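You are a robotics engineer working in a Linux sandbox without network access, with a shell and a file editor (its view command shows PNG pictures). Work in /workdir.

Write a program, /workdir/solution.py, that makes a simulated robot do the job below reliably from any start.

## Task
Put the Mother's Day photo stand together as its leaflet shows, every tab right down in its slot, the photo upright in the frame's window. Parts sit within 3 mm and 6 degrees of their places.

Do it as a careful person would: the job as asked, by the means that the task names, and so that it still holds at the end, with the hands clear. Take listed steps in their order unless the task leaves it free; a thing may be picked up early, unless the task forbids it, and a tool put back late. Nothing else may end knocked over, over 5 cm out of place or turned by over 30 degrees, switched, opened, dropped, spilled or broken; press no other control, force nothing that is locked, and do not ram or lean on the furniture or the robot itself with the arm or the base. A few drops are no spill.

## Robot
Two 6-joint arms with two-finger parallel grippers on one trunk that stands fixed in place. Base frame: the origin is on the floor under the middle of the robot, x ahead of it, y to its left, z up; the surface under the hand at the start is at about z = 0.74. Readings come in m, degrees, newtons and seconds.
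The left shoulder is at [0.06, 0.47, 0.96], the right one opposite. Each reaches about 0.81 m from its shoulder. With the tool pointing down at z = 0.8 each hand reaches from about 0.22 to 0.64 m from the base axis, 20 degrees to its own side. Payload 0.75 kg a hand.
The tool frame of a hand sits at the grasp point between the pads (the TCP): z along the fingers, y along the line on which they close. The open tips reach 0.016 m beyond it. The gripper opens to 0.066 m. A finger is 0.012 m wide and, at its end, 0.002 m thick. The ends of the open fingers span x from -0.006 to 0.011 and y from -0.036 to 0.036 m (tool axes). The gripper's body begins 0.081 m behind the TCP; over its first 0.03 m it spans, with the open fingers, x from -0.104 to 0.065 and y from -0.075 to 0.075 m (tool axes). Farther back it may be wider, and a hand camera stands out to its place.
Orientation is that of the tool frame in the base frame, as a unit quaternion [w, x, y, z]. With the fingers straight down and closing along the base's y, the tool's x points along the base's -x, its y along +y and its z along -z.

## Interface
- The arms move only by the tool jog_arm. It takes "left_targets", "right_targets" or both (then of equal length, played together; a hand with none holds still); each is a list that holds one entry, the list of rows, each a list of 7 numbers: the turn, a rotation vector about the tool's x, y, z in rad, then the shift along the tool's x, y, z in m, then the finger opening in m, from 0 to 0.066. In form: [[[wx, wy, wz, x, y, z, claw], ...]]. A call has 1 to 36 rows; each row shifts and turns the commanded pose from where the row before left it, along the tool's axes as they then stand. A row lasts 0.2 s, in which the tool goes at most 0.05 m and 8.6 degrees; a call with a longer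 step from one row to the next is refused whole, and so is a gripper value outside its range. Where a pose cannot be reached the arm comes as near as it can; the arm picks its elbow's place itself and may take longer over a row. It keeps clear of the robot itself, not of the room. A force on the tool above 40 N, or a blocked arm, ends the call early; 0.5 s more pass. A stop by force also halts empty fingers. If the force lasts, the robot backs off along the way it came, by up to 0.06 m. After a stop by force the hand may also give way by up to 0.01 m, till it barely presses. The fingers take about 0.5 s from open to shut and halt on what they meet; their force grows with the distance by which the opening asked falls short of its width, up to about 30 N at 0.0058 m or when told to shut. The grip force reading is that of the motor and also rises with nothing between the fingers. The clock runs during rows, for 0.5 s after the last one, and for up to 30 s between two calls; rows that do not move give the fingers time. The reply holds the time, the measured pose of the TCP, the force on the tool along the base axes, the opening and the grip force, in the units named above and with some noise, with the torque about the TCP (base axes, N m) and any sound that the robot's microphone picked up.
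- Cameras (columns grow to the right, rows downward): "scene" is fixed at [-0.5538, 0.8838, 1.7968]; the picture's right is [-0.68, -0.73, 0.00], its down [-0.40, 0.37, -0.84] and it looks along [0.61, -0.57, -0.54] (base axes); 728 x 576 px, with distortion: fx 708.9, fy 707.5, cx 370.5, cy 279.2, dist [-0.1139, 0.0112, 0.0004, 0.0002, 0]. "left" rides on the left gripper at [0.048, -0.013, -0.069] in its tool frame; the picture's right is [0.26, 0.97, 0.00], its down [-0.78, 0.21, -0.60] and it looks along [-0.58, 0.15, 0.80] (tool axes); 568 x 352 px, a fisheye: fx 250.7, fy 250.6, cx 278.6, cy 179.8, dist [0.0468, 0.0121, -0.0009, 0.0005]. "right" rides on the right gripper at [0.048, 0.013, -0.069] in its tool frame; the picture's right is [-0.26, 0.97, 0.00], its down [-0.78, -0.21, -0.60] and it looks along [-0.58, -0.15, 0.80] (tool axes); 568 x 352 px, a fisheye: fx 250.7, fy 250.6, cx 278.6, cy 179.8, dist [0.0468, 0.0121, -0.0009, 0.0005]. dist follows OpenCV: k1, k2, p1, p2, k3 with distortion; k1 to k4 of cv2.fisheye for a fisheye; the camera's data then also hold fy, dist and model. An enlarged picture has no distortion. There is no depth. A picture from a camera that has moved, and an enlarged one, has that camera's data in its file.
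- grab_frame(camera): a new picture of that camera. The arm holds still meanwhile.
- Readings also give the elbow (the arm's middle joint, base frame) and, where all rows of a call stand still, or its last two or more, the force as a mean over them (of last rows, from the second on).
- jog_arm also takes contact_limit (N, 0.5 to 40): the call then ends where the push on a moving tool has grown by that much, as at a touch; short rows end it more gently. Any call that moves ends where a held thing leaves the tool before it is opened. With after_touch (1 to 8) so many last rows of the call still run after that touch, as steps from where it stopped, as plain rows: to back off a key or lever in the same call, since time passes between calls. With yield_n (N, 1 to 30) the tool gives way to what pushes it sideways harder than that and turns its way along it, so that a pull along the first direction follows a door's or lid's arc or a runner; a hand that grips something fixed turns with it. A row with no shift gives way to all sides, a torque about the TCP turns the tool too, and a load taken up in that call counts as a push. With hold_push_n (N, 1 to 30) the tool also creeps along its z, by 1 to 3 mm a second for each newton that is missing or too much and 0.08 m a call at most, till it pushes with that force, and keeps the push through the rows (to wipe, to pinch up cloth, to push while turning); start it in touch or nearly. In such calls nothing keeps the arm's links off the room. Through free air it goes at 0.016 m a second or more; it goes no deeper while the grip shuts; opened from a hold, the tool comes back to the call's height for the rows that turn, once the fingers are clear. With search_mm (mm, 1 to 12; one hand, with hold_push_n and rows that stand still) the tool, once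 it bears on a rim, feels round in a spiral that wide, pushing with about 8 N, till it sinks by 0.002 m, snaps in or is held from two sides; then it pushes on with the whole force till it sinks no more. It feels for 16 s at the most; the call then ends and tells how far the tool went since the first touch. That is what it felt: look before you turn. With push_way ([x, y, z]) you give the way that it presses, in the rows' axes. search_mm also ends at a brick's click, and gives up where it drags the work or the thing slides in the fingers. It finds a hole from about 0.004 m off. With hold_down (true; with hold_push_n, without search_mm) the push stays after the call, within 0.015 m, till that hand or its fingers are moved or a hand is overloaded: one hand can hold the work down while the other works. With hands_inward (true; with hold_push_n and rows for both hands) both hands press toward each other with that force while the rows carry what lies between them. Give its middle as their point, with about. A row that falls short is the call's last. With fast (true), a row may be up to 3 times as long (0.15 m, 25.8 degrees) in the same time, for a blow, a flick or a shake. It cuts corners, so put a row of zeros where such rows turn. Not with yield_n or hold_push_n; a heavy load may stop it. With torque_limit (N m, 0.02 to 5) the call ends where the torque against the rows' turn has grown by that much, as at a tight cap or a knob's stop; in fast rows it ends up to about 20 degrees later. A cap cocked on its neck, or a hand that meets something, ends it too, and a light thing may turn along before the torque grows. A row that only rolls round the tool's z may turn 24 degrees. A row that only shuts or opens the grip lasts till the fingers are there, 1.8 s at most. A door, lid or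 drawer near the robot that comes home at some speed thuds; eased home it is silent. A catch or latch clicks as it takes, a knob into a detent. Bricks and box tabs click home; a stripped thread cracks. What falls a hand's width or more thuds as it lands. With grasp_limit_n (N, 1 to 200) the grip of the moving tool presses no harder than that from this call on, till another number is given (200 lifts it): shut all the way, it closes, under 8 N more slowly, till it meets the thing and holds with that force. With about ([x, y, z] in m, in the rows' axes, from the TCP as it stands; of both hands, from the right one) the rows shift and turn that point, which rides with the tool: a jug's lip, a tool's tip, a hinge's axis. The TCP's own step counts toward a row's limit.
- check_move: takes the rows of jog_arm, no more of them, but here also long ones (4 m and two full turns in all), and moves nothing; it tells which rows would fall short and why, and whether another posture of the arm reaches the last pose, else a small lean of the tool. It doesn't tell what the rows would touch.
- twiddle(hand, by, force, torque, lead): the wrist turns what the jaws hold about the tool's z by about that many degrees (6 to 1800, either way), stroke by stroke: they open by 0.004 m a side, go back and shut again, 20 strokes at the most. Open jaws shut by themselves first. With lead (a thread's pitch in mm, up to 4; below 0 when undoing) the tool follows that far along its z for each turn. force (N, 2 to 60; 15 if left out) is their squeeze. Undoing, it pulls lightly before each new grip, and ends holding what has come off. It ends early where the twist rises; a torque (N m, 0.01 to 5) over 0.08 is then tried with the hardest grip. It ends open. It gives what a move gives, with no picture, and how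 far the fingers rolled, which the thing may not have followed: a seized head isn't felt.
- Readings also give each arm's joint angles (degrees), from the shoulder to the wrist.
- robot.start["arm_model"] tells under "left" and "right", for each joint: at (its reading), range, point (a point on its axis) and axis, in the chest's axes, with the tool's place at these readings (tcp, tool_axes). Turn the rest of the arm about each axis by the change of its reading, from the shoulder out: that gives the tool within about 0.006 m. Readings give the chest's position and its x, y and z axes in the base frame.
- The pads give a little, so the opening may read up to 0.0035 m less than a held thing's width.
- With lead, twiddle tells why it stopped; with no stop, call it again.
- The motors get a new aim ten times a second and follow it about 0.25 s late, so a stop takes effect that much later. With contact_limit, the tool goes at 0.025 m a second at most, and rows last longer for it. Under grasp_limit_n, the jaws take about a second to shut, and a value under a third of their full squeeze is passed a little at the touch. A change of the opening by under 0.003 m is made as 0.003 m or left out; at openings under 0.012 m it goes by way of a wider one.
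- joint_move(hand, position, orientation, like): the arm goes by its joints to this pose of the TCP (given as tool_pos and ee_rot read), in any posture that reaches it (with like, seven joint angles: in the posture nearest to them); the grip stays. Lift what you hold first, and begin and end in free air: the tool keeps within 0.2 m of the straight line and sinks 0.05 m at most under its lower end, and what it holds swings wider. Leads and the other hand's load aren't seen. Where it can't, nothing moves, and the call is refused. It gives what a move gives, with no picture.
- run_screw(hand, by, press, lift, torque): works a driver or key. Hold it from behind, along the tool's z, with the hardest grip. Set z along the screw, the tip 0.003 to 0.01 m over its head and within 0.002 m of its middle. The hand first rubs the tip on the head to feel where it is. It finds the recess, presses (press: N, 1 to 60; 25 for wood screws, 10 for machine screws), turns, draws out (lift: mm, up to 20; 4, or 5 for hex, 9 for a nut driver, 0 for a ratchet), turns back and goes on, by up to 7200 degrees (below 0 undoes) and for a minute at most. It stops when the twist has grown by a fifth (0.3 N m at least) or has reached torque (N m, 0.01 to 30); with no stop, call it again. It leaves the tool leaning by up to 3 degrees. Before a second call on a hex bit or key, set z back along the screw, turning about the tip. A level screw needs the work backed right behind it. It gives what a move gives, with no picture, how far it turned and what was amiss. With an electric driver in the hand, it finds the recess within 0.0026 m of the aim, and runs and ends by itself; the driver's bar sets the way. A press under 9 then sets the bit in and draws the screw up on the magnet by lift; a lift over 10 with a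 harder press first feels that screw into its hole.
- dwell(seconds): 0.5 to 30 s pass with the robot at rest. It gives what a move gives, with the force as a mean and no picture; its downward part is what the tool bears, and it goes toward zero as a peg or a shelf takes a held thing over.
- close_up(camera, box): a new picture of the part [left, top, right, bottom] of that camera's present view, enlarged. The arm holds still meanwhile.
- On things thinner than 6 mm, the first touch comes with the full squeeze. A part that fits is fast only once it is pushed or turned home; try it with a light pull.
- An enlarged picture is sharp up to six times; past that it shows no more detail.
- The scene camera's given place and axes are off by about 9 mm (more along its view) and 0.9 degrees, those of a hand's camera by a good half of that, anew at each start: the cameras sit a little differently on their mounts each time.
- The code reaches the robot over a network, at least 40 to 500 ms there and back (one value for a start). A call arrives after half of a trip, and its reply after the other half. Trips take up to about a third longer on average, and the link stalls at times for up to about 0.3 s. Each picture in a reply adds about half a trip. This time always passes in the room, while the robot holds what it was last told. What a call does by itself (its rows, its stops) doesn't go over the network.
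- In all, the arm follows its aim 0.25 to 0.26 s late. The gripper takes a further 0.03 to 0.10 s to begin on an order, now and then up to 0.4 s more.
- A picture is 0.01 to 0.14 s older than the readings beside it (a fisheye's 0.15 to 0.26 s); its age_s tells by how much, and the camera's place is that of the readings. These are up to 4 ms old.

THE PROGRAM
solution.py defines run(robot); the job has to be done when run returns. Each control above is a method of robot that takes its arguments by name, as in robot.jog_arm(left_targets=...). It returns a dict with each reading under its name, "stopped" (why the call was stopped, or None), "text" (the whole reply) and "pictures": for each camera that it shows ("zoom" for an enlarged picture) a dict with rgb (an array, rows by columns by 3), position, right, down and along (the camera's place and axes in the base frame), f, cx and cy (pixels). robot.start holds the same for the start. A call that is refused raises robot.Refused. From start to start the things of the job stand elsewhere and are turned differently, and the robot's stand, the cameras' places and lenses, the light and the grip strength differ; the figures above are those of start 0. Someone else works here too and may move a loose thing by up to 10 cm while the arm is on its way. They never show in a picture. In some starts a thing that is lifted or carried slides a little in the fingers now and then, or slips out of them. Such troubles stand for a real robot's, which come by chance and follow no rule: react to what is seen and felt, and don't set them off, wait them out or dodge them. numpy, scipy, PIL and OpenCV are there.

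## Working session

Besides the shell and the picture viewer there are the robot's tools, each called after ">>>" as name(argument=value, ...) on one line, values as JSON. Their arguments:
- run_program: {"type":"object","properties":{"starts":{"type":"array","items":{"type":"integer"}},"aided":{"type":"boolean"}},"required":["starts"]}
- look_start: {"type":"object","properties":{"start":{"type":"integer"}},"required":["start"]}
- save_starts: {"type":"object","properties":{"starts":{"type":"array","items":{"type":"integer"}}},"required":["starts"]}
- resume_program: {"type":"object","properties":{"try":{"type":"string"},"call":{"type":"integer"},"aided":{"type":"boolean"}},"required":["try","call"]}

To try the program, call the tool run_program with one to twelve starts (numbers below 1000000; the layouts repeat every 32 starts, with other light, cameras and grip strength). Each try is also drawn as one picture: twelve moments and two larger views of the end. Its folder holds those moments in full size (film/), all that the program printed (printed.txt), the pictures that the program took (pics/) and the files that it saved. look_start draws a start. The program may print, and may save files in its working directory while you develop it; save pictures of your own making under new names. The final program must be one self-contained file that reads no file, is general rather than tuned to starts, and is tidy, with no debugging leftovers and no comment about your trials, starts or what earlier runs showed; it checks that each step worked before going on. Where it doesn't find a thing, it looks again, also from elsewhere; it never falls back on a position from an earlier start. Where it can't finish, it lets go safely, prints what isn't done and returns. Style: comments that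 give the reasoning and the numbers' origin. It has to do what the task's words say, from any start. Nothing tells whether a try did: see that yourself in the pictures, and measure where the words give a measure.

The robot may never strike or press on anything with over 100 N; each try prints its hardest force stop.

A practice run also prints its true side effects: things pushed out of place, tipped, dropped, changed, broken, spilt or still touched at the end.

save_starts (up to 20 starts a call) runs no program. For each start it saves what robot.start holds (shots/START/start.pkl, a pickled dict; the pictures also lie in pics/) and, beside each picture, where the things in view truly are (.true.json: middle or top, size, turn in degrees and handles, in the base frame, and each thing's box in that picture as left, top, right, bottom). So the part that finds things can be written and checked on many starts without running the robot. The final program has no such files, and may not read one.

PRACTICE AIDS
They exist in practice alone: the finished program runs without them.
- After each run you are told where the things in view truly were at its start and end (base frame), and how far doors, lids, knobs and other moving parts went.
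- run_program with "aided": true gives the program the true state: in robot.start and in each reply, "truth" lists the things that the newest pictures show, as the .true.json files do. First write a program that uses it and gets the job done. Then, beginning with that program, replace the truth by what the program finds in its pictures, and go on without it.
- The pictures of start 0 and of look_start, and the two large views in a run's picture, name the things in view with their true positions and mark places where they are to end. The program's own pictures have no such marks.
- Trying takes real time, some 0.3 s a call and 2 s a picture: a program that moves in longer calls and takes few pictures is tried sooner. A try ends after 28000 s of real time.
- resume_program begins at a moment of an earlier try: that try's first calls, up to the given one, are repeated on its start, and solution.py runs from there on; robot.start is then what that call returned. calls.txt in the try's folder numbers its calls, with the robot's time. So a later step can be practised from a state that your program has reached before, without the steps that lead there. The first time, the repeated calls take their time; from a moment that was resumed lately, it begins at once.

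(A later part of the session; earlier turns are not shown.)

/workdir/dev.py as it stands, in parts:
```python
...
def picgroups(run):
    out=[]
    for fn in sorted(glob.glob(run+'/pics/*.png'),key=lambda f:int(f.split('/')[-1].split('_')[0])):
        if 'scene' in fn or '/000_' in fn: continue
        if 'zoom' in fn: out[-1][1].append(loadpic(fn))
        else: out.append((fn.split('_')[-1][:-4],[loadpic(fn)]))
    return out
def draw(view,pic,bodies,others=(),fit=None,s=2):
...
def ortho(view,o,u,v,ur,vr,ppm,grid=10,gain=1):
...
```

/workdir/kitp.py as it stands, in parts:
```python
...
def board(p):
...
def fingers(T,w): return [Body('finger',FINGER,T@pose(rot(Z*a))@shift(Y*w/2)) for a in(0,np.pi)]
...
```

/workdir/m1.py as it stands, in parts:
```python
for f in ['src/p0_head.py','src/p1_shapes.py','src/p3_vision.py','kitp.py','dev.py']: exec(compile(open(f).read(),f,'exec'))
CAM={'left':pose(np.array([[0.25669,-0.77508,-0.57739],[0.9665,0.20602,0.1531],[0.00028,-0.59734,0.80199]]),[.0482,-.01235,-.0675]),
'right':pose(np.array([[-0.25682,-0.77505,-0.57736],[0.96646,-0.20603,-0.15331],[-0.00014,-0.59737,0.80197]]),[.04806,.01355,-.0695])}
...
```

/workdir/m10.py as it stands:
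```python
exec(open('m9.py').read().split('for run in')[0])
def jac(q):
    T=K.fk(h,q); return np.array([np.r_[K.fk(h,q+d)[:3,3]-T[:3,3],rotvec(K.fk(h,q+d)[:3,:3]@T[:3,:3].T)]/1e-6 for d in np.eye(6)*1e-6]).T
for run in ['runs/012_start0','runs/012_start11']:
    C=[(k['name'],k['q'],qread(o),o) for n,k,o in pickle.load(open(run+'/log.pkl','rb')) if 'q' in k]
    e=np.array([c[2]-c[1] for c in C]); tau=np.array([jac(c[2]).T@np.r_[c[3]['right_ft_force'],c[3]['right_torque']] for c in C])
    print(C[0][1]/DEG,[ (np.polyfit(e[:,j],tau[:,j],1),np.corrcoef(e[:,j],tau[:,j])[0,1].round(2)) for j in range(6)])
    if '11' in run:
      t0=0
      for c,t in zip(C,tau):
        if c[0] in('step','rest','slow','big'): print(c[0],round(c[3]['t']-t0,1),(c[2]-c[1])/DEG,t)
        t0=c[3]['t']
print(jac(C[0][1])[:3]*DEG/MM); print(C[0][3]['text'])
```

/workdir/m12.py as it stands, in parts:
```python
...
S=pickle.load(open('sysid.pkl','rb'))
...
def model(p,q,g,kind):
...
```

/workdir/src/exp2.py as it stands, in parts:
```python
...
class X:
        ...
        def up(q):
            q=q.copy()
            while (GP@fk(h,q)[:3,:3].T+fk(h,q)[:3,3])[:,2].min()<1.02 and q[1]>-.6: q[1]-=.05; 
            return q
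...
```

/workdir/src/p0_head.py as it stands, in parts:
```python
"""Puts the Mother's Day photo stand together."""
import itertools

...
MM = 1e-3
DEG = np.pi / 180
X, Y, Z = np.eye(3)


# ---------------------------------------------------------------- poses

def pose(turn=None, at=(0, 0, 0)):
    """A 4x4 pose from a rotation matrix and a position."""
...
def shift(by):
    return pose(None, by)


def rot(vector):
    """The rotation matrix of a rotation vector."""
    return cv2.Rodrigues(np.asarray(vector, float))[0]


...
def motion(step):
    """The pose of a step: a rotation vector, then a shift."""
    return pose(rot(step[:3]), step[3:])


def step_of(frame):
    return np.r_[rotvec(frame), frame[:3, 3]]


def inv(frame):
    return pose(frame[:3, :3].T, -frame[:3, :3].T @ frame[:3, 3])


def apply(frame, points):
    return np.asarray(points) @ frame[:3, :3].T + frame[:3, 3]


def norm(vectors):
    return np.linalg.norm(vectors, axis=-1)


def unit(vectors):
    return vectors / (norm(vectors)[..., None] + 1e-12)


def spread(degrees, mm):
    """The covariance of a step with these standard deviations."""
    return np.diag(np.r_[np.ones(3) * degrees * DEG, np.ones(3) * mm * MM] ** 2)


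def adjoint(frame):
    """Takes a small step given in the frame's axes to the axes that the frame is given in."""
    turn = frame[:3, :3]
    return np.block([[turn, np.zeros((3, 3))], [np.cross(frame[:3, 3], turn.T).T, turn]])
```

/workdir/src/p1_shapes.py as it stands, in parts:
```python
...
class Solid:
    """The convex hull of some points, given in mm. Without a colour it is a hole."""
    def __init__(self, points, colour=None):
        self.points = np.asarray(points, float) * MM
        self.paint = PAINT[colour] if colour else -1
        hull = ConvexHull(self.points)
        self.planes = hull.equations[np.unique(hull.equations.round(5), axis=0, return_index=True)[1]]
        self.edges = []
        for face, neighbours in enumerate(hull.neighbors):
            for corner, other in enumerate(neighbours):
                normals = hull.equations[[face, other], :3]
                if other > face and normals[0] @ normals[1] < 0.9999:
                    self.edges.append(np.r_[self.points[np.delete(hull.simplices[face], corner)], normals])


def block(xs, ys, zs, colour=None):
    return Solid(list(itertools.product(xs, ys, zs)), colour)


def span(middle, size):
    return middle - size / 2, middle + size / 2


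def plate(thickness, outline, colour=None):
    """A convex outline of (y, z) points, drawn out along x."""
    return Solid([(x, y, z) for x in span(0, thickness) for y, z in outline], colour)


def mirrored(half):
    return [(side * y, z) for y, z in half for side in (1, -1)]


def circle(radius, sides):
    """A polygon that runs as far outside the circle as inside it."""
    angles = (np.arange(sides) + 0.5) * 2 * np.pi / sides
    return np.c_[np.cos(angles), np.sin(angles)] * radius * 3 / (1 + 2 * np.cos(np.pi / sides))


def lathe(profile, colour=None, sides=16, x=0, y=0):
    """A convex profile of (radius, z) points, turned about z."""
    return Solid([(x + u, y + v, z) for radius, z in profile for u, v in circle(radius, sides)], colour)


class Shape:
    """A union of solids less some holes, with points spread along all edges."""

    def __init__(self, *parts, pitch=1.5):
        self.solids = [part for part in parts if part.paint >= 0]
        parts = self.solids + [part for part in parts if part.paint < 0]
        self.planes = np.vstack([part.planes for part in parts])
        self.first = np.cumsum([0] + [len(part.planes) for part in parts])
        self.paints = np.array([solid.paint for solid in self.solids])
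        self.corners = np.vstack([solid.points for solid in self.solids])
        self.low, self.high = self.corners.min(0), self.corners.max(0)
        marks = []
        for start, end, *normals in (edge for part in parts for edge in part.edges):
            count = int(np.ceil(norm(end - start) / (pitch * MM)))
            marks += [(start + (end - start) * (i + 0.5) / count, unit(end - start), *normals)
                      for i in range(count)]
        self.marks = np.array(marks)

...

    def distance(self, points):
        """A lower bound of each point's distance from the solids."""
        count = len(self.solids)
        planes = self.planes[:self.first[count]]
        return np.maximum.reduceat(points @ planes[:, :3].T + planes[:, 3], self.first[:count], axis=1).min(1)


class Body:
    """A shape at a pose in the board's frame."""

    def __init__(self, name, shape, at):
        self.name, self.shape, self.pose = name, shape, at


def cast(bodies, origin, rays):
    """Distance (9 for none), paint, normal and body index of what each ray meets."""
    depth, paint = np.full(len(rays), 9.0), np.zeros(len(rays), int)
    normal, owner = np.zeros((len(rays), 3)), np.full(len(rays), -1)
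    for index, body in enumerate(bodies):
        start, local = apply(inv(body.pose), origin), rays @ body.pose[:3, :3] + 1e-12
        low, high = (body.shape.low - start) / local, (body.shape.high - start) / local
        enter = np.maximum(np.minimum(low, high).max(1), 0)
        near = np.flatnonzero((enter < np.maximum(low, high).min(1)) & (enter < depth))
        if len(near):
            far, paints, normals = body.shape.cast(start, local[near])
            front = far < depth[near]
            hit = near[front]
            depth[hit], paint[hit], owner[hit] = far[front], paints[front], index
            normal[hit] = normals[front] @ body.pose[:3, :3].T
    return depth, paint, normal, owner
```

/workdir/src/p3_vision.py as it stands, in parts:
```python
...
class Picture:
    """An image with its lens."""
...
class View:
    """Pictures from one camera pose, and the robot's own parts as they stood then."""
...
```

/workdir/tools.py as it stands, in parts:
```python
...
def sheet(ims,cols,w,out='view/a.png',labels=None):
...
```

View /workdir/view/a.png

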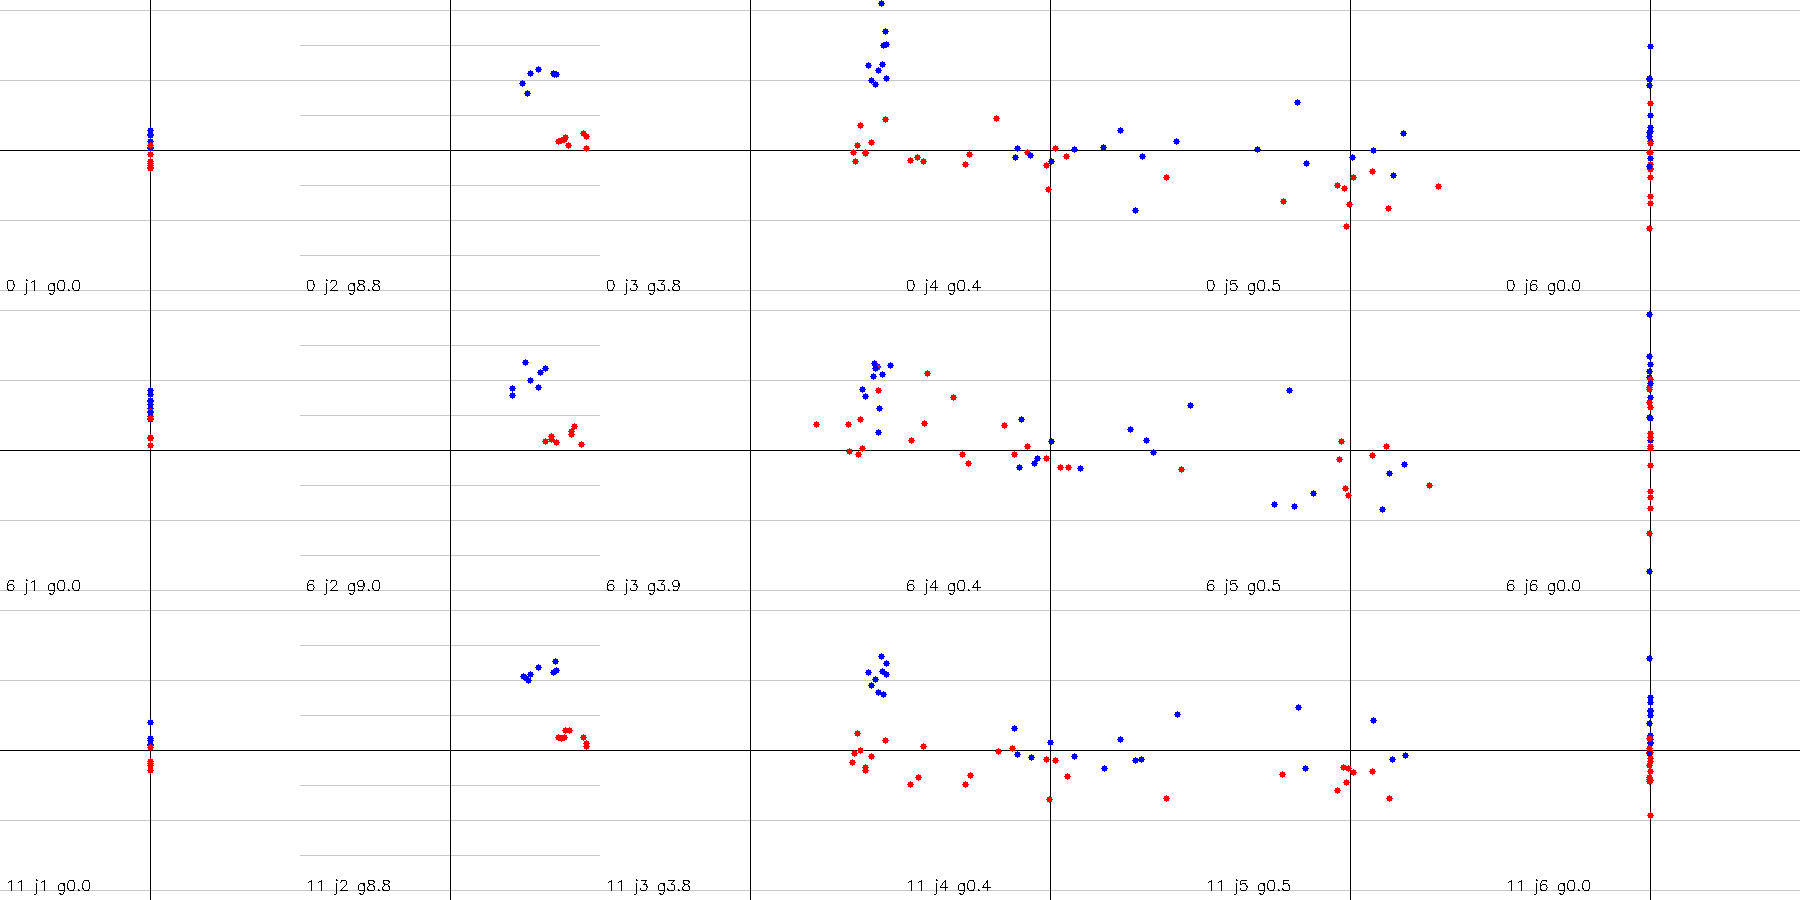

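```bash
cd /workdir && cat > m15.py <<'E'
exec(open('m12.py').read().split("for s in S:")[0])
ims=[];V=[]
for s in S:
    D=[d for d in S[s][0] if d['name']=='rand' and d['share']>.5]
    def res(p): return np.array([step_of(inv(model(p,d['q'],0,'b'))@d['T']) for d in D])/np.r_[[DEG]*3,[MM]*3]
    p=least_squares(lambda p:np.r_[(res(p)/np.r_[[.1]*3,[.4]*3]).ravel(),p],np.zeros(24)).x
    p=least_squares(lambda p:np.r_[(res(p)/np.r_[[.1]*3,[.4]*3]).ravel(),p],p,loss='cauchy').x
    print(p[:6]*2,p[6:12]*[.5,.5,.5,4,4,4],p[18:24]*[.5,.5,.5,4,4,4])
    C=CAM[h]@motion(p[6:12]*np.r_[[.5*DEG]*3,[4*MM]*3]); print(C[:3,3]/MM)
    G=picgroups(f'runs/009_start{s}')[:4]
    for (hh,js),w in zip(G,(66,40,20,10)):
        v=View([Picture(j) for j in js],C); V.append((v,w))
        if w in(40,20): ims.append(ortho(v,(0,-w/2,0),X,Z,(-20,20),(-25,25),7,grid=5,gain=2))
    v=V[-4][0]; 
pickle.dump([(v.pose,w) for v,w in V],open('fing.pkl','wb'))
for v,w in V[1::4]+V[2::4]: ims.append(draw(v,v.pictures[1],fingers(np.eye(4),w*MM)))
sheet(ims,6,320)
E
python3 m15.py
```

```text
[-1.08 -0.26 -0.78  3.41  2.33 -0.33] [ 0.2   0.15  0.12 -2.99  1.54  8.21] [ 0.28  0.51 -0.05  3.78 -3.2  -2.14]
[ 42.9    9.08 -63.83]
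[ 0.52 -0.01  0.27 -2.09 -0.15  1.62] [ 0.01 -0.18 -0.07  5.66 -3.19  4.44] [-0.18 -0.11  0.03  0.74  2.56  0.06]
[ 46.52  19.   -64.04]
[ 0.99  0.15  0.06 -3.39  0.67  1.93] [ 0.49 -0.05  0.08 -4.4   2.35  5.59] [-0.18 -0.18  0.05  2.43  2.85 -0.85]
[ 44.14   7.96 -66.42]
```

View /workdir/view/a.png

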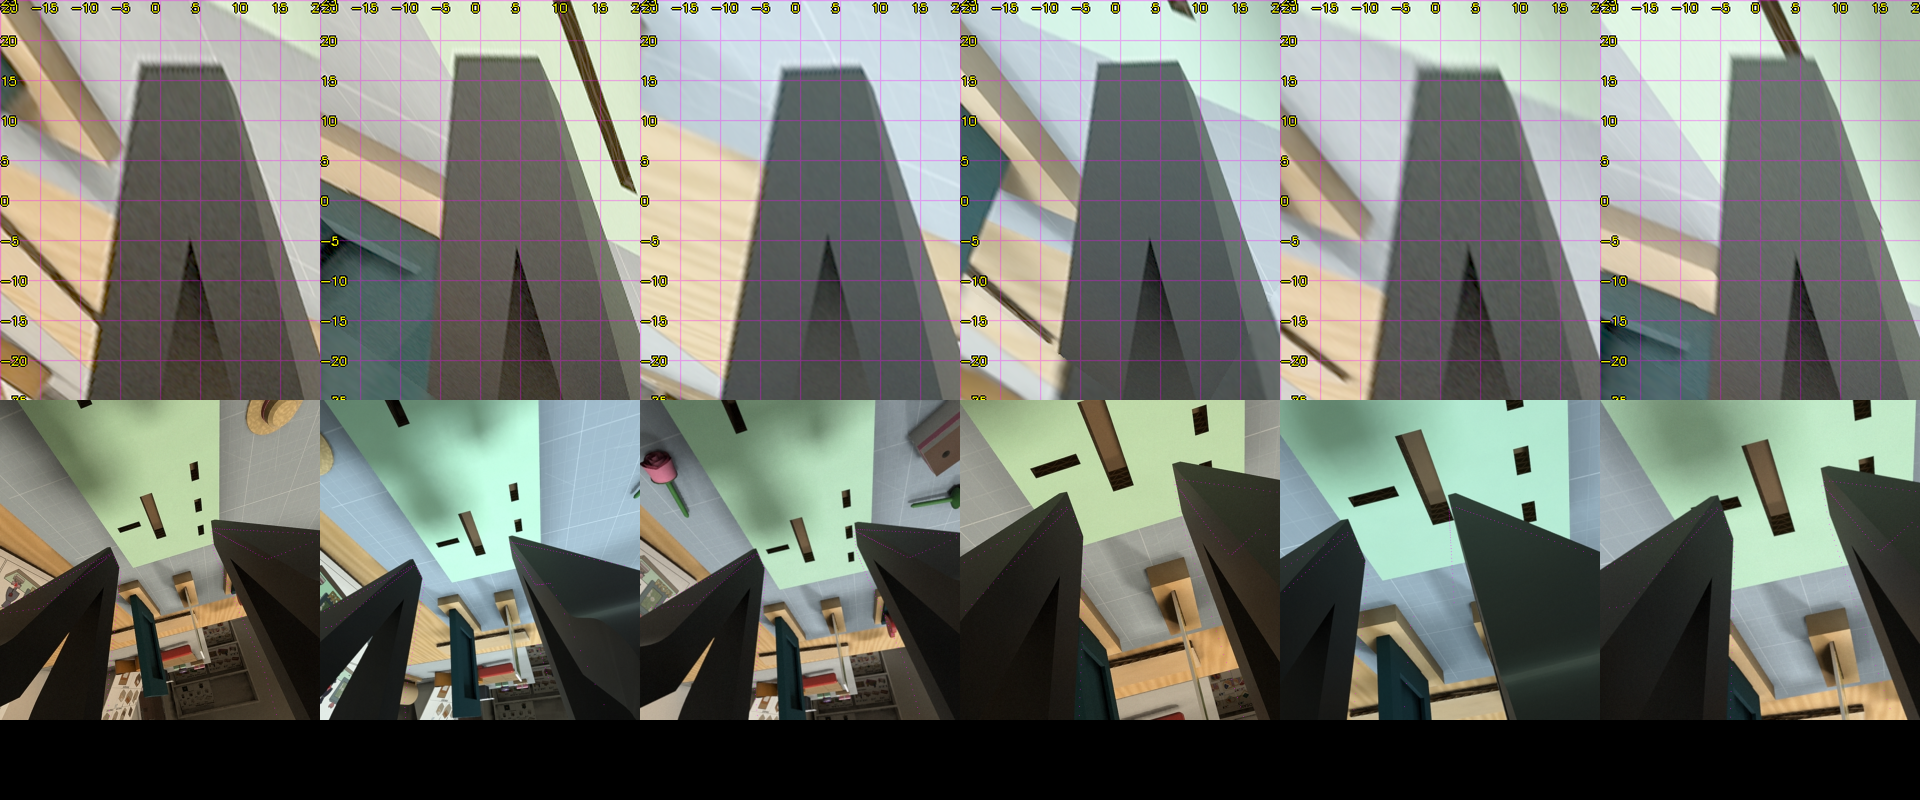

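```bash
cd /workdir
python3 - <<'E'
s=open('src/p1_shapes.py').read()
s=s.replace('''    """A union of solids less some holes, with points spread along all edges."""

    def __init__(self, *parts, pitch=1.5):
        self.solids = [part for part in parts if part.paint >= 0]
''','''    """A union of solids less some holes. `marks` are points along all edges, `pitch` mm apart, and `margin`
    is how many mm other things should keep off the shape."""

    def __init__(self, *parts, pitch=1.5, margin=0):
        self.pitch, self.margin = pitch * MM, margin * MM
        self.solids = [part for part in parts if part.paint >= 0]
''').replace("norm(end - start) / (pitch * MM)","norm(end - start) / self.pitch")
s=s.replace('''        hull = ConvexHull(self.points)
''','''        hull = ConvexHull(self.points)
        self.triangles, self.normals = self.points[hull.simplices], hull.equations[:, :3]
''')
s=s.replace('''    def distance(self, points):
        """A lower bound of each point's distance from the solids."""
        count = len(self.solids)
        planes = self.planes[:self.first[count]]
        return np.maximum.reduceat(points @ planes[:, :3].T + planes[:, 3], self.first[:count], axis=1).min(1)
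''','''    def distance(self, points):
        """A lower bound of each point's distance from the solids."""
        count = len(self.solids)
        planes = self.planes[:self.first[count]]
        return np.maximum.reduceat(points @ planes[:, :3].T + planes[:, 3], self.first[:count], axis=1).min(1)

    @functools.cached_property
    def skin(self):
        """Points spread evenly over the surface, two pitches apart, with their normals and paints."""
        points, normals, paints = [], [], []
        for solid in self.solids:
            first, sides = solid.triangles[:, 0], solid.triangles[:, 1:] - solid.triangles[:, :1]
            area = np.cumsum(norm(np.cross(sides[:, 0], sides[:, 1]))) / 2 / (2 * self.pitch) ** 2
            face = np.searchsorted(area, np.arange(0.5, area[-1]))
            share = np.outer(np.arange(len(face)) + 0.5, (0.7549, 0.5698)) % 1  # fills a square evenly
            share = np.where(share.sum(1, keepdims=True) > 1, 1 - share, share)
            points.append(first[face] + (share[..., None] * sides[face]).sum(1))
            normals.append(solid.normals[face])
            paints += [solid.paint] * len(face)
        points, normals = np.vstack(points), np.vstack(normals)
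        outer = self.distance(points + normals * 1e-5) > 0
        return points[outer], normals[outer], np.array(paints)[outer]

    @functools.cached_property
    def dots(self):
        """The points by which the shape's distance from others is judged."""
        points = np.r_[self.corners, self.marks[:, 0], self.skin[0]]
        return points[np.unique(points // (2 * self.pitch), axis=0, return_index=True)[1]]
''')
s=s.replace('''        self.name, self.shape, self.pose = name, shape, at

''','''        self.name, self.shape, self.pose = name, shape, at
        corners = apply(at, shape.corners)
        self.low, self.high = corners.min(0) - shape.margin, corners.max(0) + shape.margin


def clearance(movers, obstacles, most=0.015):
    """The least gap between two sets of bodies beyond their margins, or `most` if it is wider than that."""
    lows, highs = (np.array([getattr(body, end) for body in obstacles]) for end in ('low', 'high'))
    for mover in movers:
        for index in np.flatnonzero(np.maximum(lows - mover.high, mover.low - highs).max(1) < most):
            shape = obstacles[index].shape
            margin = mover.shape.margin + shape.margin
            dots = apply(inv(obstacles[index].pose) @ mover.pose, mover.shape.dots)
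            outside = np.maximum(shape.low - dots, dots - shape.high).clip(0)
            outside = np.sqrt(outside ** 2 @ np.ones(3))
            near = outside <= max(most + margin, 0)
            if near.any():
                gaps = np.maximum(shape.distance(dots[near]), np.where(outside > 0, outside, -9)[near])
                most = min(most, gaps.min() - margin)
    return most

''')
open('src/p1_shapes.py','w').write(s)
s=open('src/p0_head.py').read()
s=s.replace("import itertools","import functools\nimport itertools")
s=s.replace('''X, Y, Z = np.eye(3)
''','''X, Y, Z = np.eye(3)


class Trouble(Exception):
    """A step did not go as it should."""
''')
open('src/p0_head.py','w').write(s)
E
cat > src/p2_kit.py <<'E'


# ---------------------------------------------------------------- the kit
# All sizes are the kit's own, in mm, measured in close-ups. The board's frame has its origin on the floor
# under the middle of the slotted base, x toward the leaflet and z up.

TABLE_TOP, MAT_TOP, RACK_TOP, BASE_TOP = 740, 749, 763, 769
TAB = 13

# Middle and size, along x and y.
SLOTS = {
    'strut': (34, 55, 22.45, 7.2), 'frame': (8, 55, 10.95, 60.45), 'dress': (22, -60, 7.15, 26.45),
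    'left': (-35, 93, 6.45, 16.45), 'middle': (-35, 56, 6.45, 16.45), 'right': (-35, 19, 6.45, 16.45),
    'planter': (-31, -87, 24.45, 54.45)}
RACKS = [(-5, -265, 30, 200), (70, -335, 60, 34), (85, -235, 34, 80), (85, 265, 34, 150), (0, 265, 30, 110),
         (-85, 265, 30, 120)]


def slab(x, y, depth, width, zs, colour=None):
    return block(span(x, depth), span(y, width), zs, colour)


def spot(x, y, z):
    return shift(np.array([x, y, z]) * MM)


BASE = Shape(slab(0, 0, 110, 250, (BASE_TOP - 0.02, BASE_TOP), 'mint'),
             slab(0, 0, 110, 250, (MAT_TOP, BASE_TOP - 0.02), 'flutes'),
             *[slab(*slot, (BASE_TOP - TAB, BASE_TOP)) for slot in SLOTS.values()], pitch=2)
BOARD = [Body(name, shape, np.eye(4)) for name, shape in [
    ('base', BASE),
    ('mat', Shape(slab(-40, 0, 340, 760, (MAT_TOP - 0.02, MAT_TOP), 'mat'),
                  slab(-40, 0, 340, 760, (TABLE_TOP, MAT_TOP - 0.02), 'card'), pitch=5)),
    ('rack', Shape(slab(-90, -265, 26, 160, (MAT_TOP, 767), 'wood'), pitch=2.5)),
    *[('rack', Shape(slab(*rack, (MAT_TOP, RACK_TOP), 'wood'), pitch=2.5)) for rack in RACKS]]]
ROOM = [Body('table', Shape(block((-250, 590), (-640, 610), (710, TABLE_TOP), 'table'), pitch=500), np.eye(4)),
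        Body('wall', Shape(block((-900, 590), (-740, -640), (0, 2000), 'unknown'), pitch=500, margin=10),
             np.eye(4))]

# The white lines on the mat, 50 mm apart: points on them, and the way they run there.
RULES = tuple(np.array(column) for column in zip(
    *[(spot(x, y, MAT_TOP)[:3, 3], Y) for x in range(-190, 130, 50) for y in range(-372, 375, 5)],
    *[(spot(x, y, MAT_TOP)[:3, 3], X) for y in range(-350, 380, 50) for x in range(-202, 125, 5)]))

# An A3 sheet that leans on its stand; the origin is the middle of its lower edge.
LEAFLET = Shape(Solid([(x, y, z) for y in (-210, 210) for x, z in ((0, 0), (135, 265), (137, 265), (2, 0))], 'paper'),
                Solid([(x, y, z) for y in (-205, 205) for x, z in ((3, 0), (137, 260), (193, 0))], 'unknown'),
                pitch=8, margin=6)


def tab(depth, width, height, colour, bevel=1.5):
    """A tab with its bevelled end at z = 0."""
    return Solid([(x, y, z) for z, less in ((0, 2 * bevel), (bevel, 0), (height, 0))
                  for x in span(0, depth - less) for y in span(0, width - less)], colour)


def cutout(thickness, colour, *outlines, shoulder=TAB):
    """Flat convex pieces, with z counted from the shoulder above the tab."""
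    return [plate(thickness, [(y, z + shoulder) for y, z in outline], colour) for outline in outlines]


def both_sides(outline):
    return [[(side * y, z) for y, z in outline] for side in (1, -1)]


class Grip:
    """The tool's pose in a part's frame, the part's width there, and how much worse than the best grip it is."""

    def __init__(self, tool, width, cost):
        self.tool, self.width, self.cost = tool, width, cost


class Kind:
    """A kind of part. Its frame has z up, as it stands at last, and the origin at the end that goes in first.

    depth: how far it goes in; carry: how far of that the hand has to lead it; turns: how many turns about z
    leave it the same; squeeze: the grip's force in N; aside: how far before its place it is brought down;
    rests: how it lies on a table, as a tilt about y in degrees and the origin's height;
    holds: where to grip it, as a point, the line on which the fingers close, the width there, how far the tips
    reach past the point, and a cost. The fingers may come from any side round that line."""

    def __init__(self, solids, depth, holds, carry=None, turns=1, squeeze=200, aside=0, rests=()):
        self.shape, self.squeeze = Shape(*solids), squeeze
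        self.depth, self.carry, self.aside = depth * MM, (carry or depth) * MM, aside * MM
        self.turns = np.array([pose(rot(Z * 2 * np.pi * i / turns)) for i in range(turns)])
        self.rests = [pose(rot(Y * tilt * DEG), Z * height * MM) for tilt, height in rests]
        self.middle = (self.shape.low + self.shape.high) / 2
        self.grips = []
        for (point, line, width, past, cost), angle in itertools.product(holds, np.arange(-180, 180, 7.5)):
            along = rot(line * angle * DEG) @ -Z
            for side in (1, -1) if turns == 1 else (1,):
                turn = np.c_[np.cross(side * line, along), side * line, along]
                tool = pose(turn, (np.array(point) + along * past) * MM) @ shift(-FINGERTIP)
                self.grips.append(Grip(tool, width * MM, cost + (angle / 100) ** 2))


def rose(stem, colour, rest):
    return Kind([lathe([(1.1, 0), (2, 2), (2, stem)], 'green', 10), lathe([(2, stem), (9.5, stem + 4.5)], 'green'),
                 lathe([(8.7, stem + 4.5), (10, stem + 18)], colour)], 22,
                [((0, 0, stem + 11), Y, 20, 4, 0)], carry=14, turns=24, squeeze=14, rests=[rest])


FINGERTIP = np.array([2.5, 0, 16]) * MM  # the middle of the fingers' ends, in the tool's frame

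STRUT = Kind(
    [tab(22, 6.7, TAB, 'card'),
     Solid([(x, y, z + TAB) for y in span(0, 6.7) for x, z in ((-20, 0), (18, 0), (18, 4), (-12, 85), (-20, 85))],
           'card')],
    TAB, [((-5, 0, 48), Y, 6.7, 5, 0), ((-12, 0, 75), Y, 6.7, 5, 0.4)])
FRAME = Kind(
    [tab(10.5, 60, TAB, 'teal'), slab(0, 0, 10.5, 113, (TAB, TAB + 150), 'teal'),
     slab(-2.75, 0, 9, 68.5, (TAB + 23, TAB + 127)), slab(0, 0, 3.5, 80.7, (TAB + 14, TAB + 150))],
    TAB, [((0, y, TAB + 138), X, 10.5, 6, abs(y) / 30) for y in (0, -25, 25)], aside=10)
PHOTO = Kind(
    [slab(0, 0, 2.4, 80, (0, 122), 'paper'), slab(-1.2, 0, 0.04, 74, (3, 119), 'unknown')],
    136, [((0, y, 108), X, 2.4, 6, abs(y) / 30) for y in (0, -25, 25)], carry=92)
CREST = Kind(
    [tab(3, 60, 11, 'teal', 1), slab(0, 0, 10.5, 90, (11, 18), 'teal'),
     *cutout(6, 'red', *both_sides([(0, 7), (4.5, 7), *(circle(12, 24) + (11, 30))]), shoulder=11)],
    11, [((0, 0, 35), X, 6, 6, 0)])
DRESS = Kind(
    [tab(6.7, 26, TAB, 'navy'), lathe([(3, TAB + 158), (3, TAB + 166), (1.8, TAB + 168)], 'wood', 12),
     *cutout(6.7, 'navy', *map(mirrored, (
         [(23, 0), (23, 5), (6.5, 12)], [(6.5, 12), (6.5, 44)],
         [(33.4, 44), (33.3, 57), (31.3, 72), (27, 85), (20.5, 97.5), (12.7, 109)],
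         [(12.7, 109), (13.2, 116)], [(13.2, 116), (16.7, 129), (17.7, 136)],
         [(17.7, 136), (22.2, 143), (15, 147.5), (7.3, 150)], [(7.3, 150), (7.3, 158)]))),
     *[slab(-4.8, 0, 3, width, span(TAB + z, 3.6), 'unknown') for width, z in ((60, 49), (24, 109))]],  # pearls
    TAB, [((0, 0, TAB + 75), X, 6.7, 6, 0), ((0, 0, TAB + 130), X, 6.7, 6, 0.6)])
HAT = Kind(
    [lathe([(21.3, 0), (21.3, 2)], 'straw', 32), lathe([(11, 2), (11, 6)], 'pink'),
     lathe([(10.5, 6), (10.5, 12), (8, 16)], 'straw')],
    10, [((0, 0, 9), Y, 22, 3, 0), ((0, 0, 11), Y, 22, 3, 0.4)], turns=24, squeeze=14, rests=[(0, 0)])
LETTER_M = Kind(
    [tab(6, 16, TAB, 'gold'),
     *cutout(6, 'gold', mirrored([(16, 0), (16, 4)]), *both_sides([(9, 4), (16, 4), (16, 32), (9, 32)]),
             *both_sides([(0, 8.5), (9, 21), (9, 32), (8, 32), (0, 19.5)]))],
    TAB, [((0, 0, TAB + 20), Y, 32, 5, 0), ((0, 0, TAB + 27), Y, 32, 4, 0.3), ((0, 0, TAB + 16), X, 6, 4, 0.2)])
LETTER_O = Kind(
    [tab(6, 16, TAB, 'gold'), *cutout(6, 'gold', mirrored([(16, 0), (16, 4)]), circle(15.25, 32) + (0, 17)),
     *cutout(7, None, circle(1, 24) * (7.5, 8.5) + (0, 17))],
    TAB, [((0, 0, TAB + 17), Y, 30.5, 5, 0), ((0, 0, TAB + 29), X, 6, 5, 0.2)])
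PLANTER = Kind(
    [tab(24, 54, 18, 'box'), slab(0, 0, 24, 54, (18, 23), 'pink'), slab(0, 0, 24, 54, (23, 27.98), 'box'),
     slab(0, 0, 24, 54, (27.98, 28), 'soil'), *[lathe([(2.3, 6), (2.3, 28)], None, 12, 0, y) for y in (-17, 0, 17)]],
    8, [((0, 0, 21), X, 24, 5, 0), ((0, 0, 20), Y, 54, 5, 0.3)], turns=2, squeeze=14, rests=[(0, 0), (90, 12)])
SHORT_ROSE = rose(34, 'pink', (90, 9))
TALL_ROSE = rose(56, 'red', (83, 1.5))
E
cat > src/p4_arm.py <<'E'


# ---------------------------------------------------------------- arms
# Link lengths in m, fitted to the joint and tool readings. All joints at zero stretch the arm upward.

UPPER_ARM, FOREARM, WRIST = np.array([0.05955, 0, 0.3]), 0.3, 0.19974
JOINT_AXES = np.array([Z, Y, Y, Z, Y, Z])
JOINT_PLACES = np.array([0 * Z, 0 * Z, UPPER_ARM, FOREARM * Z, 0 * Z, 0 * Z])
# Some degrees inside the joints' ranges, and off the straight elbow and wrist, where the posture could flip.
LOWEST, HIGHEST = np.array([[-110, -70, 28, -168, 14, -168], [110, 68, 165, 168, 121, 168]]) * DEG


def rings(*sections):
    return Solid([(x, y, z) for z, xs, ys in sections for x in xs for y in ys], 'unknown')


# The robot's own parts in mm, from the task's figures and from each hand's pictures of the other.
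FINGER_END = Shape(rings((16, (-2.5, 7.5), (0, 2)), (-29, (-15.5, 20.5), (2.5, 20))), pitch=1.5, margin=0.5)
FINGER_ROOT = Shape(rings((-29, (-15.5, 20.5), (2.5, 20)), (-44, (-27, 32), (3, 26)), (-81, (-27, 32), (0, 26))),
                    pitch=4, margin=3)
PALM = Shape(block((-33, 38), (-75, 75), (-115, -81), 'unknown'), block((-40, 40), (-48, 48), (-215, -115), 'unknown'),
             rings((-135, (-104, -30), (-23, 23)), (-81, (-104, -30), (-23, 23)), (-165, (-50, -30), (-23, 23))),
             block((35, 66), (-32, 32), (-110, -76), 'unknown'), pitch=6, margin=5)
FORE_LINK = Shape(lathe([(38, -20), (42, 320)], 'unknown', 6), pitch=14, margin=8)
UPPER_LINK = Shape(rings((0, (-35, 35), (-40, 40)), (320, (-25, 80), (-40, 40))), pitch=20, margin=8)
DECK = Shape(block((-250, 177), (-610, 610), (700, 835), 'unknown'), pitch=500, margin=15)


def joint_frames(joints):
    links = [pose(rot(axis * angle), place) for axis, place, angle in zip(JOINT_AXES, JOINT_PLACES, joints)]
    return list(itertools.accumulate(links, np.matmul))


def forward(joints):
    """The tool's pose as seen from the shoulder."""
    return joint_frames(joints)[-1] @ shift(Z * WRIST)


def jacobian(joints, frame):
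    """The step, in the frame, that a turn of each joint makes."""
    return np.array([adjoint(inv(frame) @ link)[:, :3] @ axis
                     for link, axis in zip(joint_frames(joints), JOINT_AXES)]).T


def inverse(tools):
    """The joints for any number of tool poses; not a number where the wrist is out of reach."""
    wrist = tools[..., :3, 3] - tools[..., :3, 2] * WRIST
    upper, bend, far = norm(UPPER_ARM), np.arctan2(UPPER_ARM[0], UPPER_ARM[2]), norm(wrist)
    far = np.where((far < upper + FOREARM) & (far > 0.1), far, np.nan)
    waist = np.arctan2(wrist[..., 1], wrist[..., 0])
    shoulder = (np.arctan2(norm(wrist[..., :2]), wrist[..., 2]) - bend
                - np.arccos((upper ** 2 + far ** 2 - FOREARM ** 2) / (2 * upper * far)))
    elbow = np.arccos((far ** 2 - upper ** 2 - FOREARM ** 2) / (2 * upper * FOREARM)) + bend
    outward, pitch = unit(wrist * (1, 1, 0)), (shoulder + elbow)[..., None]
    forearm = np.stack([outward * np.cos(pitch) - Z * np.sin(pitch), np.cross(Z, outward),
                        outward * np.sin(pitch) + Z * np.cos(pitch)], -2)
    rest = forearm @ tools[..., :3, :3]
    return np.stack([waist, shoulder, elbow, np.arctan2(rest[..., 1, 2], rest[..., 0, 2]),
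                     np.arccos(rest[..., 2, 2].clip(-1, 1)), np.arctan2(rest[..., 2, 1], -rest[..., 2, 0])], -1)


def leeway(joints):
    """How far the joints are from their nearest limit; below zero where they can't be taken."""
    return np.nan_to_num(np.minimum(joints - LOWEST, HIGHEST - joints).min(-1), nan=-1)


def camera_pose(picture):
    axes = np.c_[picture['right'], picture['down'], picture['along']]
    return pose(Rotation.from_matrix(axes).as_matrix(), picture['position'])


class Calibration:
    """Where an arm truly is, given its joint readings.

    Each joint reads some degrees off, and the shoulder and the camera sit some mm from their places. These 18
    errors are fitted to all the poses in which the hand's camera has found itself over the board."""

    DOUBT = np.r_[np.array([2, 1.5, 1.5, 3, 3, 3]) * DEG, [0.5 * DEG] * 3, [5 * MM] * 3,
                  [0.4 * DEG] * 3, np.array([25, 25, 4]) * MM]
    SCATTER = spread(0.08, 0.4)  # what the 18 errors leave unexplained

    def __init__(self, shoulder, lens):
        self.given = shoulder, lens
        self.sights = []
        self.cover = np.diag(self.DOUBT ** 2)
        self.take(np.zeros(18))

    def take(self, errors):
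        self.errors, self.offsets = errors, errors[:6]
        self.lens, self.shoulder = self.given[1] @ motion(errors[6:12]), self.given[0] @ motion(errors[12:])

    def tool(self, joints):
        return self.shoulder @ forward(joints + self.offsets)

    def camera(self, joints):
        return self.tool(joints) @ self.lens

    def joints(self, tools):
        return inverse(inv(self.shoulder) @ tools) - self.offsets

    def slopes(self, joints):
        camera = forward(joints + self.offsets) @ self.lens
        return np.c_[jacobian(joints + self.offsets, camera), np.eye(6), adjoint(inv(camera))]

    def doubt(self, joints):
        """The covariance of the camera's pose."""
        slopes = self.slopes(joints)
        return slopes @ self.cover @ slopes.T + self.SCATTER

    def learn(self, joints, camera, info):
        self.sights.append((joints, camera, np.linalg.solve(np.eye(6) + info @ self.SCATTER, info)))
        for wary in (False, True, True):
            stiffness, pull = np.diag(self.DOUBT ** -2), -self.errors / self.DOUBT ** 2
            for joints, camera, weight in self.sights:
                miss, slopes = step_of(inv(self.camera(joints)) @ camera), self.slopes(joints)
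                weighted = slopes.T @ weight / (1 + wary * miss @ weight @ miss / 15)
                stiffness, pull = stiffness + weighted @ slopes, pull + weighted @ miss
            self.cover = np.linalg.inv(stiffness)
            self.take(self.errors + self.cover @ pull)


class Drive:
    """Leads an arm's joints to wanted readings.

    Friction leaves each joint short of its command, the shoulder by some 3 degrees when it lifts. So each
    command is set ahead by the lag expected for the way the joint is going. A Kalman filter learns these lags
    from every free move, along with the commanded pose itself, which the robot doesn't tell."""

    def __init__(self, robot, side):
        self.robot, self.side = robot, side
        self.place = np.array([0.06, 0.47 if side == 'left' else -0.47, 0.96])
        self.read(robot.start)
        self.command, self.opening, self.ways = forward(self.joints), 0.066, np.zeros(6)
        # Each joint's friction, then the sag of shoulder and elbow.
        self.lags = np.array([0.2, 1.4, 0.5, 0.12, 0.25, 0.3, 1.7, 0.55]) * DEG
        self.cover = np.diag(np.r_[[0.6 * DEG] * 3, [5 * MM] * 3, self.lags / 4 + 0.05 * DEG] ** 2)

    def read(self, reply):
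        """The joints read to 0.1 degree only, a mm at the tool; the tool's own reading makes them finer."""
        self.reply, self.width = reply, reply[self.side + '_width']
        self.force = np.array(reply[self.side + '_ft_force'])
        signs = (-1, 1, 1, -1, 1, -1) if self.side == 'left' else 1
        joints = np.delete(reply[self.side + '_joint angles'], 2) * signs * DEG
        tool = forward(joints)[:3, 3]
        miss = reply[self.side + '_tool_pos'] - self.place - tool
        self.joints = joints + np.linalg.pinv(jacobian(joints, shift(tool))[3:]) @ miss

    @staticmethod
    def lag_terms(joints, ways):
        """How much of each of the lags shows in each joint. Those of shoulder and elbow grow with their load."""
        elbow = np.sin(joints[1] + joints[2])
        shoulder = max(0.6 * np.sin(joints[1] + 0.2) + 0.45 * elbow, 0.1)
        loads = np.diag([1, shoulder, elbow, 1, 1, 1])
        return np.c_[-loads * ways, loads[:, 1:3]]

    def follow(self, path, free=True, **options):
        """Takes the joints through these readings, a row for each. `free` says that nothing is touched."""
        aims, last = [], self.joints
        for joints in path:
            if np.any(joints != last):
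                self.ways = np.sign(joints - last) * (np.abs(joints - last) > 0.02 * DEG)
            aims.append(joints - self.lag_terms(joints, self.ways) @ self.lags)
            last = joints
        self.send([forward(aim) for aim in aims + aims[-1:] * 2], **options)
        if free:
            self.learn(aims[-1])

    def send(self, commands, **options):
        rows, last = [], self.command
        for command in commands:
            step = step_of(inv(last) @ command)
            count = int(max(norm(step[:3]) / (8 * DEG), norm(step[3:]) / 0.047)) + 1  # a row's limits
            stages = [motion(step * i / count) for i in range(count + 1)]
            rows += [[*step_of(inv(one) @ two).round(9).tolist(), self.opening] for one, two in zip(stages, stages[1:])]
            last = command
        for first in range(0, len(rows), 36):
            self.read(self.robot.jog_arm(**{self.side + '_targets': [rows[first:first + 36]]}, **options))
            if self.reply['stopped']:
                self.command = forward(self.joints)
                self.cover[:6, :6] += spread(0.3, 3)
                raise Trouble(f"the {self.side} arm stopped: {self.reply['stopped']}")
        self.command = last

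    def learn(self, aim):
        to_joints = np.linalg.inv(jacobian(aim, np.eye(4)))
        terms = self.lag_terms(self.joints, self.ways)
        slopes = np.c_[to_joints, terms]
        # The tool comes to rest a mm or so off at random, and a joint at rest may be anywhere in its friction.
        noise = (to_joints @ spread(0, 1) @ to_joints.T
                 + np.diag((0.15 * DEG + self.lags[:6] * (self.ways == 0)) ** 2))
        self.cover += np.diag(np.r_[[0.01 * DEG] * 3, [0.15 * MM] * 3, [0.015 * DEG] * 8] ** 2)
        gain = self.cover @ slopes.T @ np.linalg.inv(slopes @ self.cover @ slopes.T + noise)
        change = gain @ (self.joints - aim - terms @ self.lags).clip(-2 * DEG, 2 * DEG)
        self.cover -= gain @ slopes @ self.cover
        self.command, self.lags = motion(change[:6]) @ self.command, self.lags + change[6:]

    def set_fingers(self, opening, squeeze=200):
        self.opening = float(min(opening, 0.066))
        self.send([self.command] * 4, grasp_limit_n=squeeze)


class Arm:
    """One arm: its drive, its calibration, its shape, and the part that it holds."""

    def __init__(self, robot, side, board):
        self.robot, self.side, self.drive = robot, side, Drive(robot, side)
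        tool = shift(self.drive.place) @ forward(self.drive.joints)
        self.true = Calibration(inv(board) @ shift(self.drive.place),
                                inv(tool) @ camera_pose(robot.start['pictures'][side]))
        self.held, self.hold = None, None  # the part, and its pose in the tool's frame

    @property
    def joints(self):
        return self.drive.joints

    @property
    def tool(self):
        return self.true.tool(self.joints)

    def bodies(self, joints=None, opening=None):
        joints = self.joints if joints is None else joints
        frames = [self.true.shoulder @ frame for frame in joint_frames(joints + self.true.offsets)]
        return hand_bodies(frames[5] @ shift(Z * WRIST), self.drive.width if opening is None else opening) + [
            Body('forearm', FORE_LINK, frames[2]), Body('upper arm', UPPER_LINK, frames[1])]

    def loaded(self, joints):
        """The same with the part in the fingers."""
        load = [Body('load', self.held.kind.shape, self.true.tool(joints) @ self.hold)] if self.held else []
        return self.bodies(joints) + load

    def reach(self, tools):
        joints = self.true.joints(tools)
        if np.any(leeway(joints) < -4 * DEG):
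            raise Trouble(f'the {self.side} arm does not reach there')
        return joints

    def line(self, *tools, step=0.006):
        """The joints, row by row, along straight lines through these poses of the tool."""
        stages, last = [], self.tool
        for tool in tools:
            move = step_of(inv(last) @ tool)
            count = int(max(norm(move[3:]), norm(move[:3]) * 0.15) / step) + 1
            stages += [last @ motion(move * (i + 1) / count) for i in range(count)]
            stages += stages[-1:] * 2 * (tool is not tools[-1])  # the arm is late; don't cut the corner
            last = tool
        return self.reach(np.array(stages))

    def glide(self, *tools, step=0.006, **options):
        self.drive.follow(self.line(*tools, step=step), **options)

    def travel(self, goal, obstacles):
        """Goes to these joints by a way that is clear of the obstacles."""
        stops = route(self, goal, obstacles)
        path = []
        for start, end in zip(stops, stops[1:]):
            count = int(sweep(start, end) / 0.03) + 3
            path += [start + (end - start) * (1 - np.cos(np.pi * (i + 1) / count)) / 2 for i in range(count)]
        self.drive.follow(path)


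def hand_bodies(tool, opening):
    fingers = [tool @ pose(np.diag([side, side, 1]), (FINGERTIP[0] * (1 - side), side * opening / 2, 0))
               for side in (1, -1)]
    return [Body('finger', shape, at) for shape in (FINGER_END, FINGER_ROOT) for at in fingers] + [
        Body('palm', PALM, tool)]


def sweep(start, end):
    """Roughly the longest way that any point of the arm goes between two postures."""
    return norm((end - start) * (0.7, 0.7, 0.5, 0.25, 0.3, 0.2))


def route(arm, goal, obstacles):
    """Postures between which the joints can run straight. If the direct way is blocked, the arm is raised and
    drawn in at either end, by more and more."""
    ends = arm.joints, goal
    gaps = [clearance(arm.loaded(end), obstacles) - 2 * MM for end in ends]

    def clear(start, end):
        count = int(sweep(start, end) / 0.012) + 2
        for joints in np.random.default_rng(0).permutation(np.linspace(start, end, count)):
            # 15 mm allow for the arm's trailing; less will do close to an end that has less.
            need = min(0.015, *[gap + sweep(joints, end) / 8 for gap, end in zip(gaps, ends)])
            if clearance(arm.loaded(joints), obstacles) < need:
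                return False
        return True

    lifts = np.array([(0, -up, fold, 0, 0, 0) for up, fold in (
        (0, 0), (8, 0), (12, 12), (18, 0), (25, 20), (35, 5), (45, 45), (55, 25), (75, 60))]) * DEG

    @functools.cache
    def raised(end, lift):
        joints = (ends[end] + lifts[lift]).clip(LOWEST, HIGHEST) if lift else ends[end]
        return joints if not lift or clear(ends[end], joints) else None

    for first, second in sorted(itertools.product(range(len(lifts)), repeat=2), key=sum):
        stops = raised(0, first), raised(1, second)
        if stops[0] is not None and stops[1] is not None and clear(*stops):
            return [ends[0]] * bool(first) + list(stops) + [goal] * bool(second)
    raise Trouble(f'the {arm.side} arm has no free way')
E
```

```text
(no output)
```

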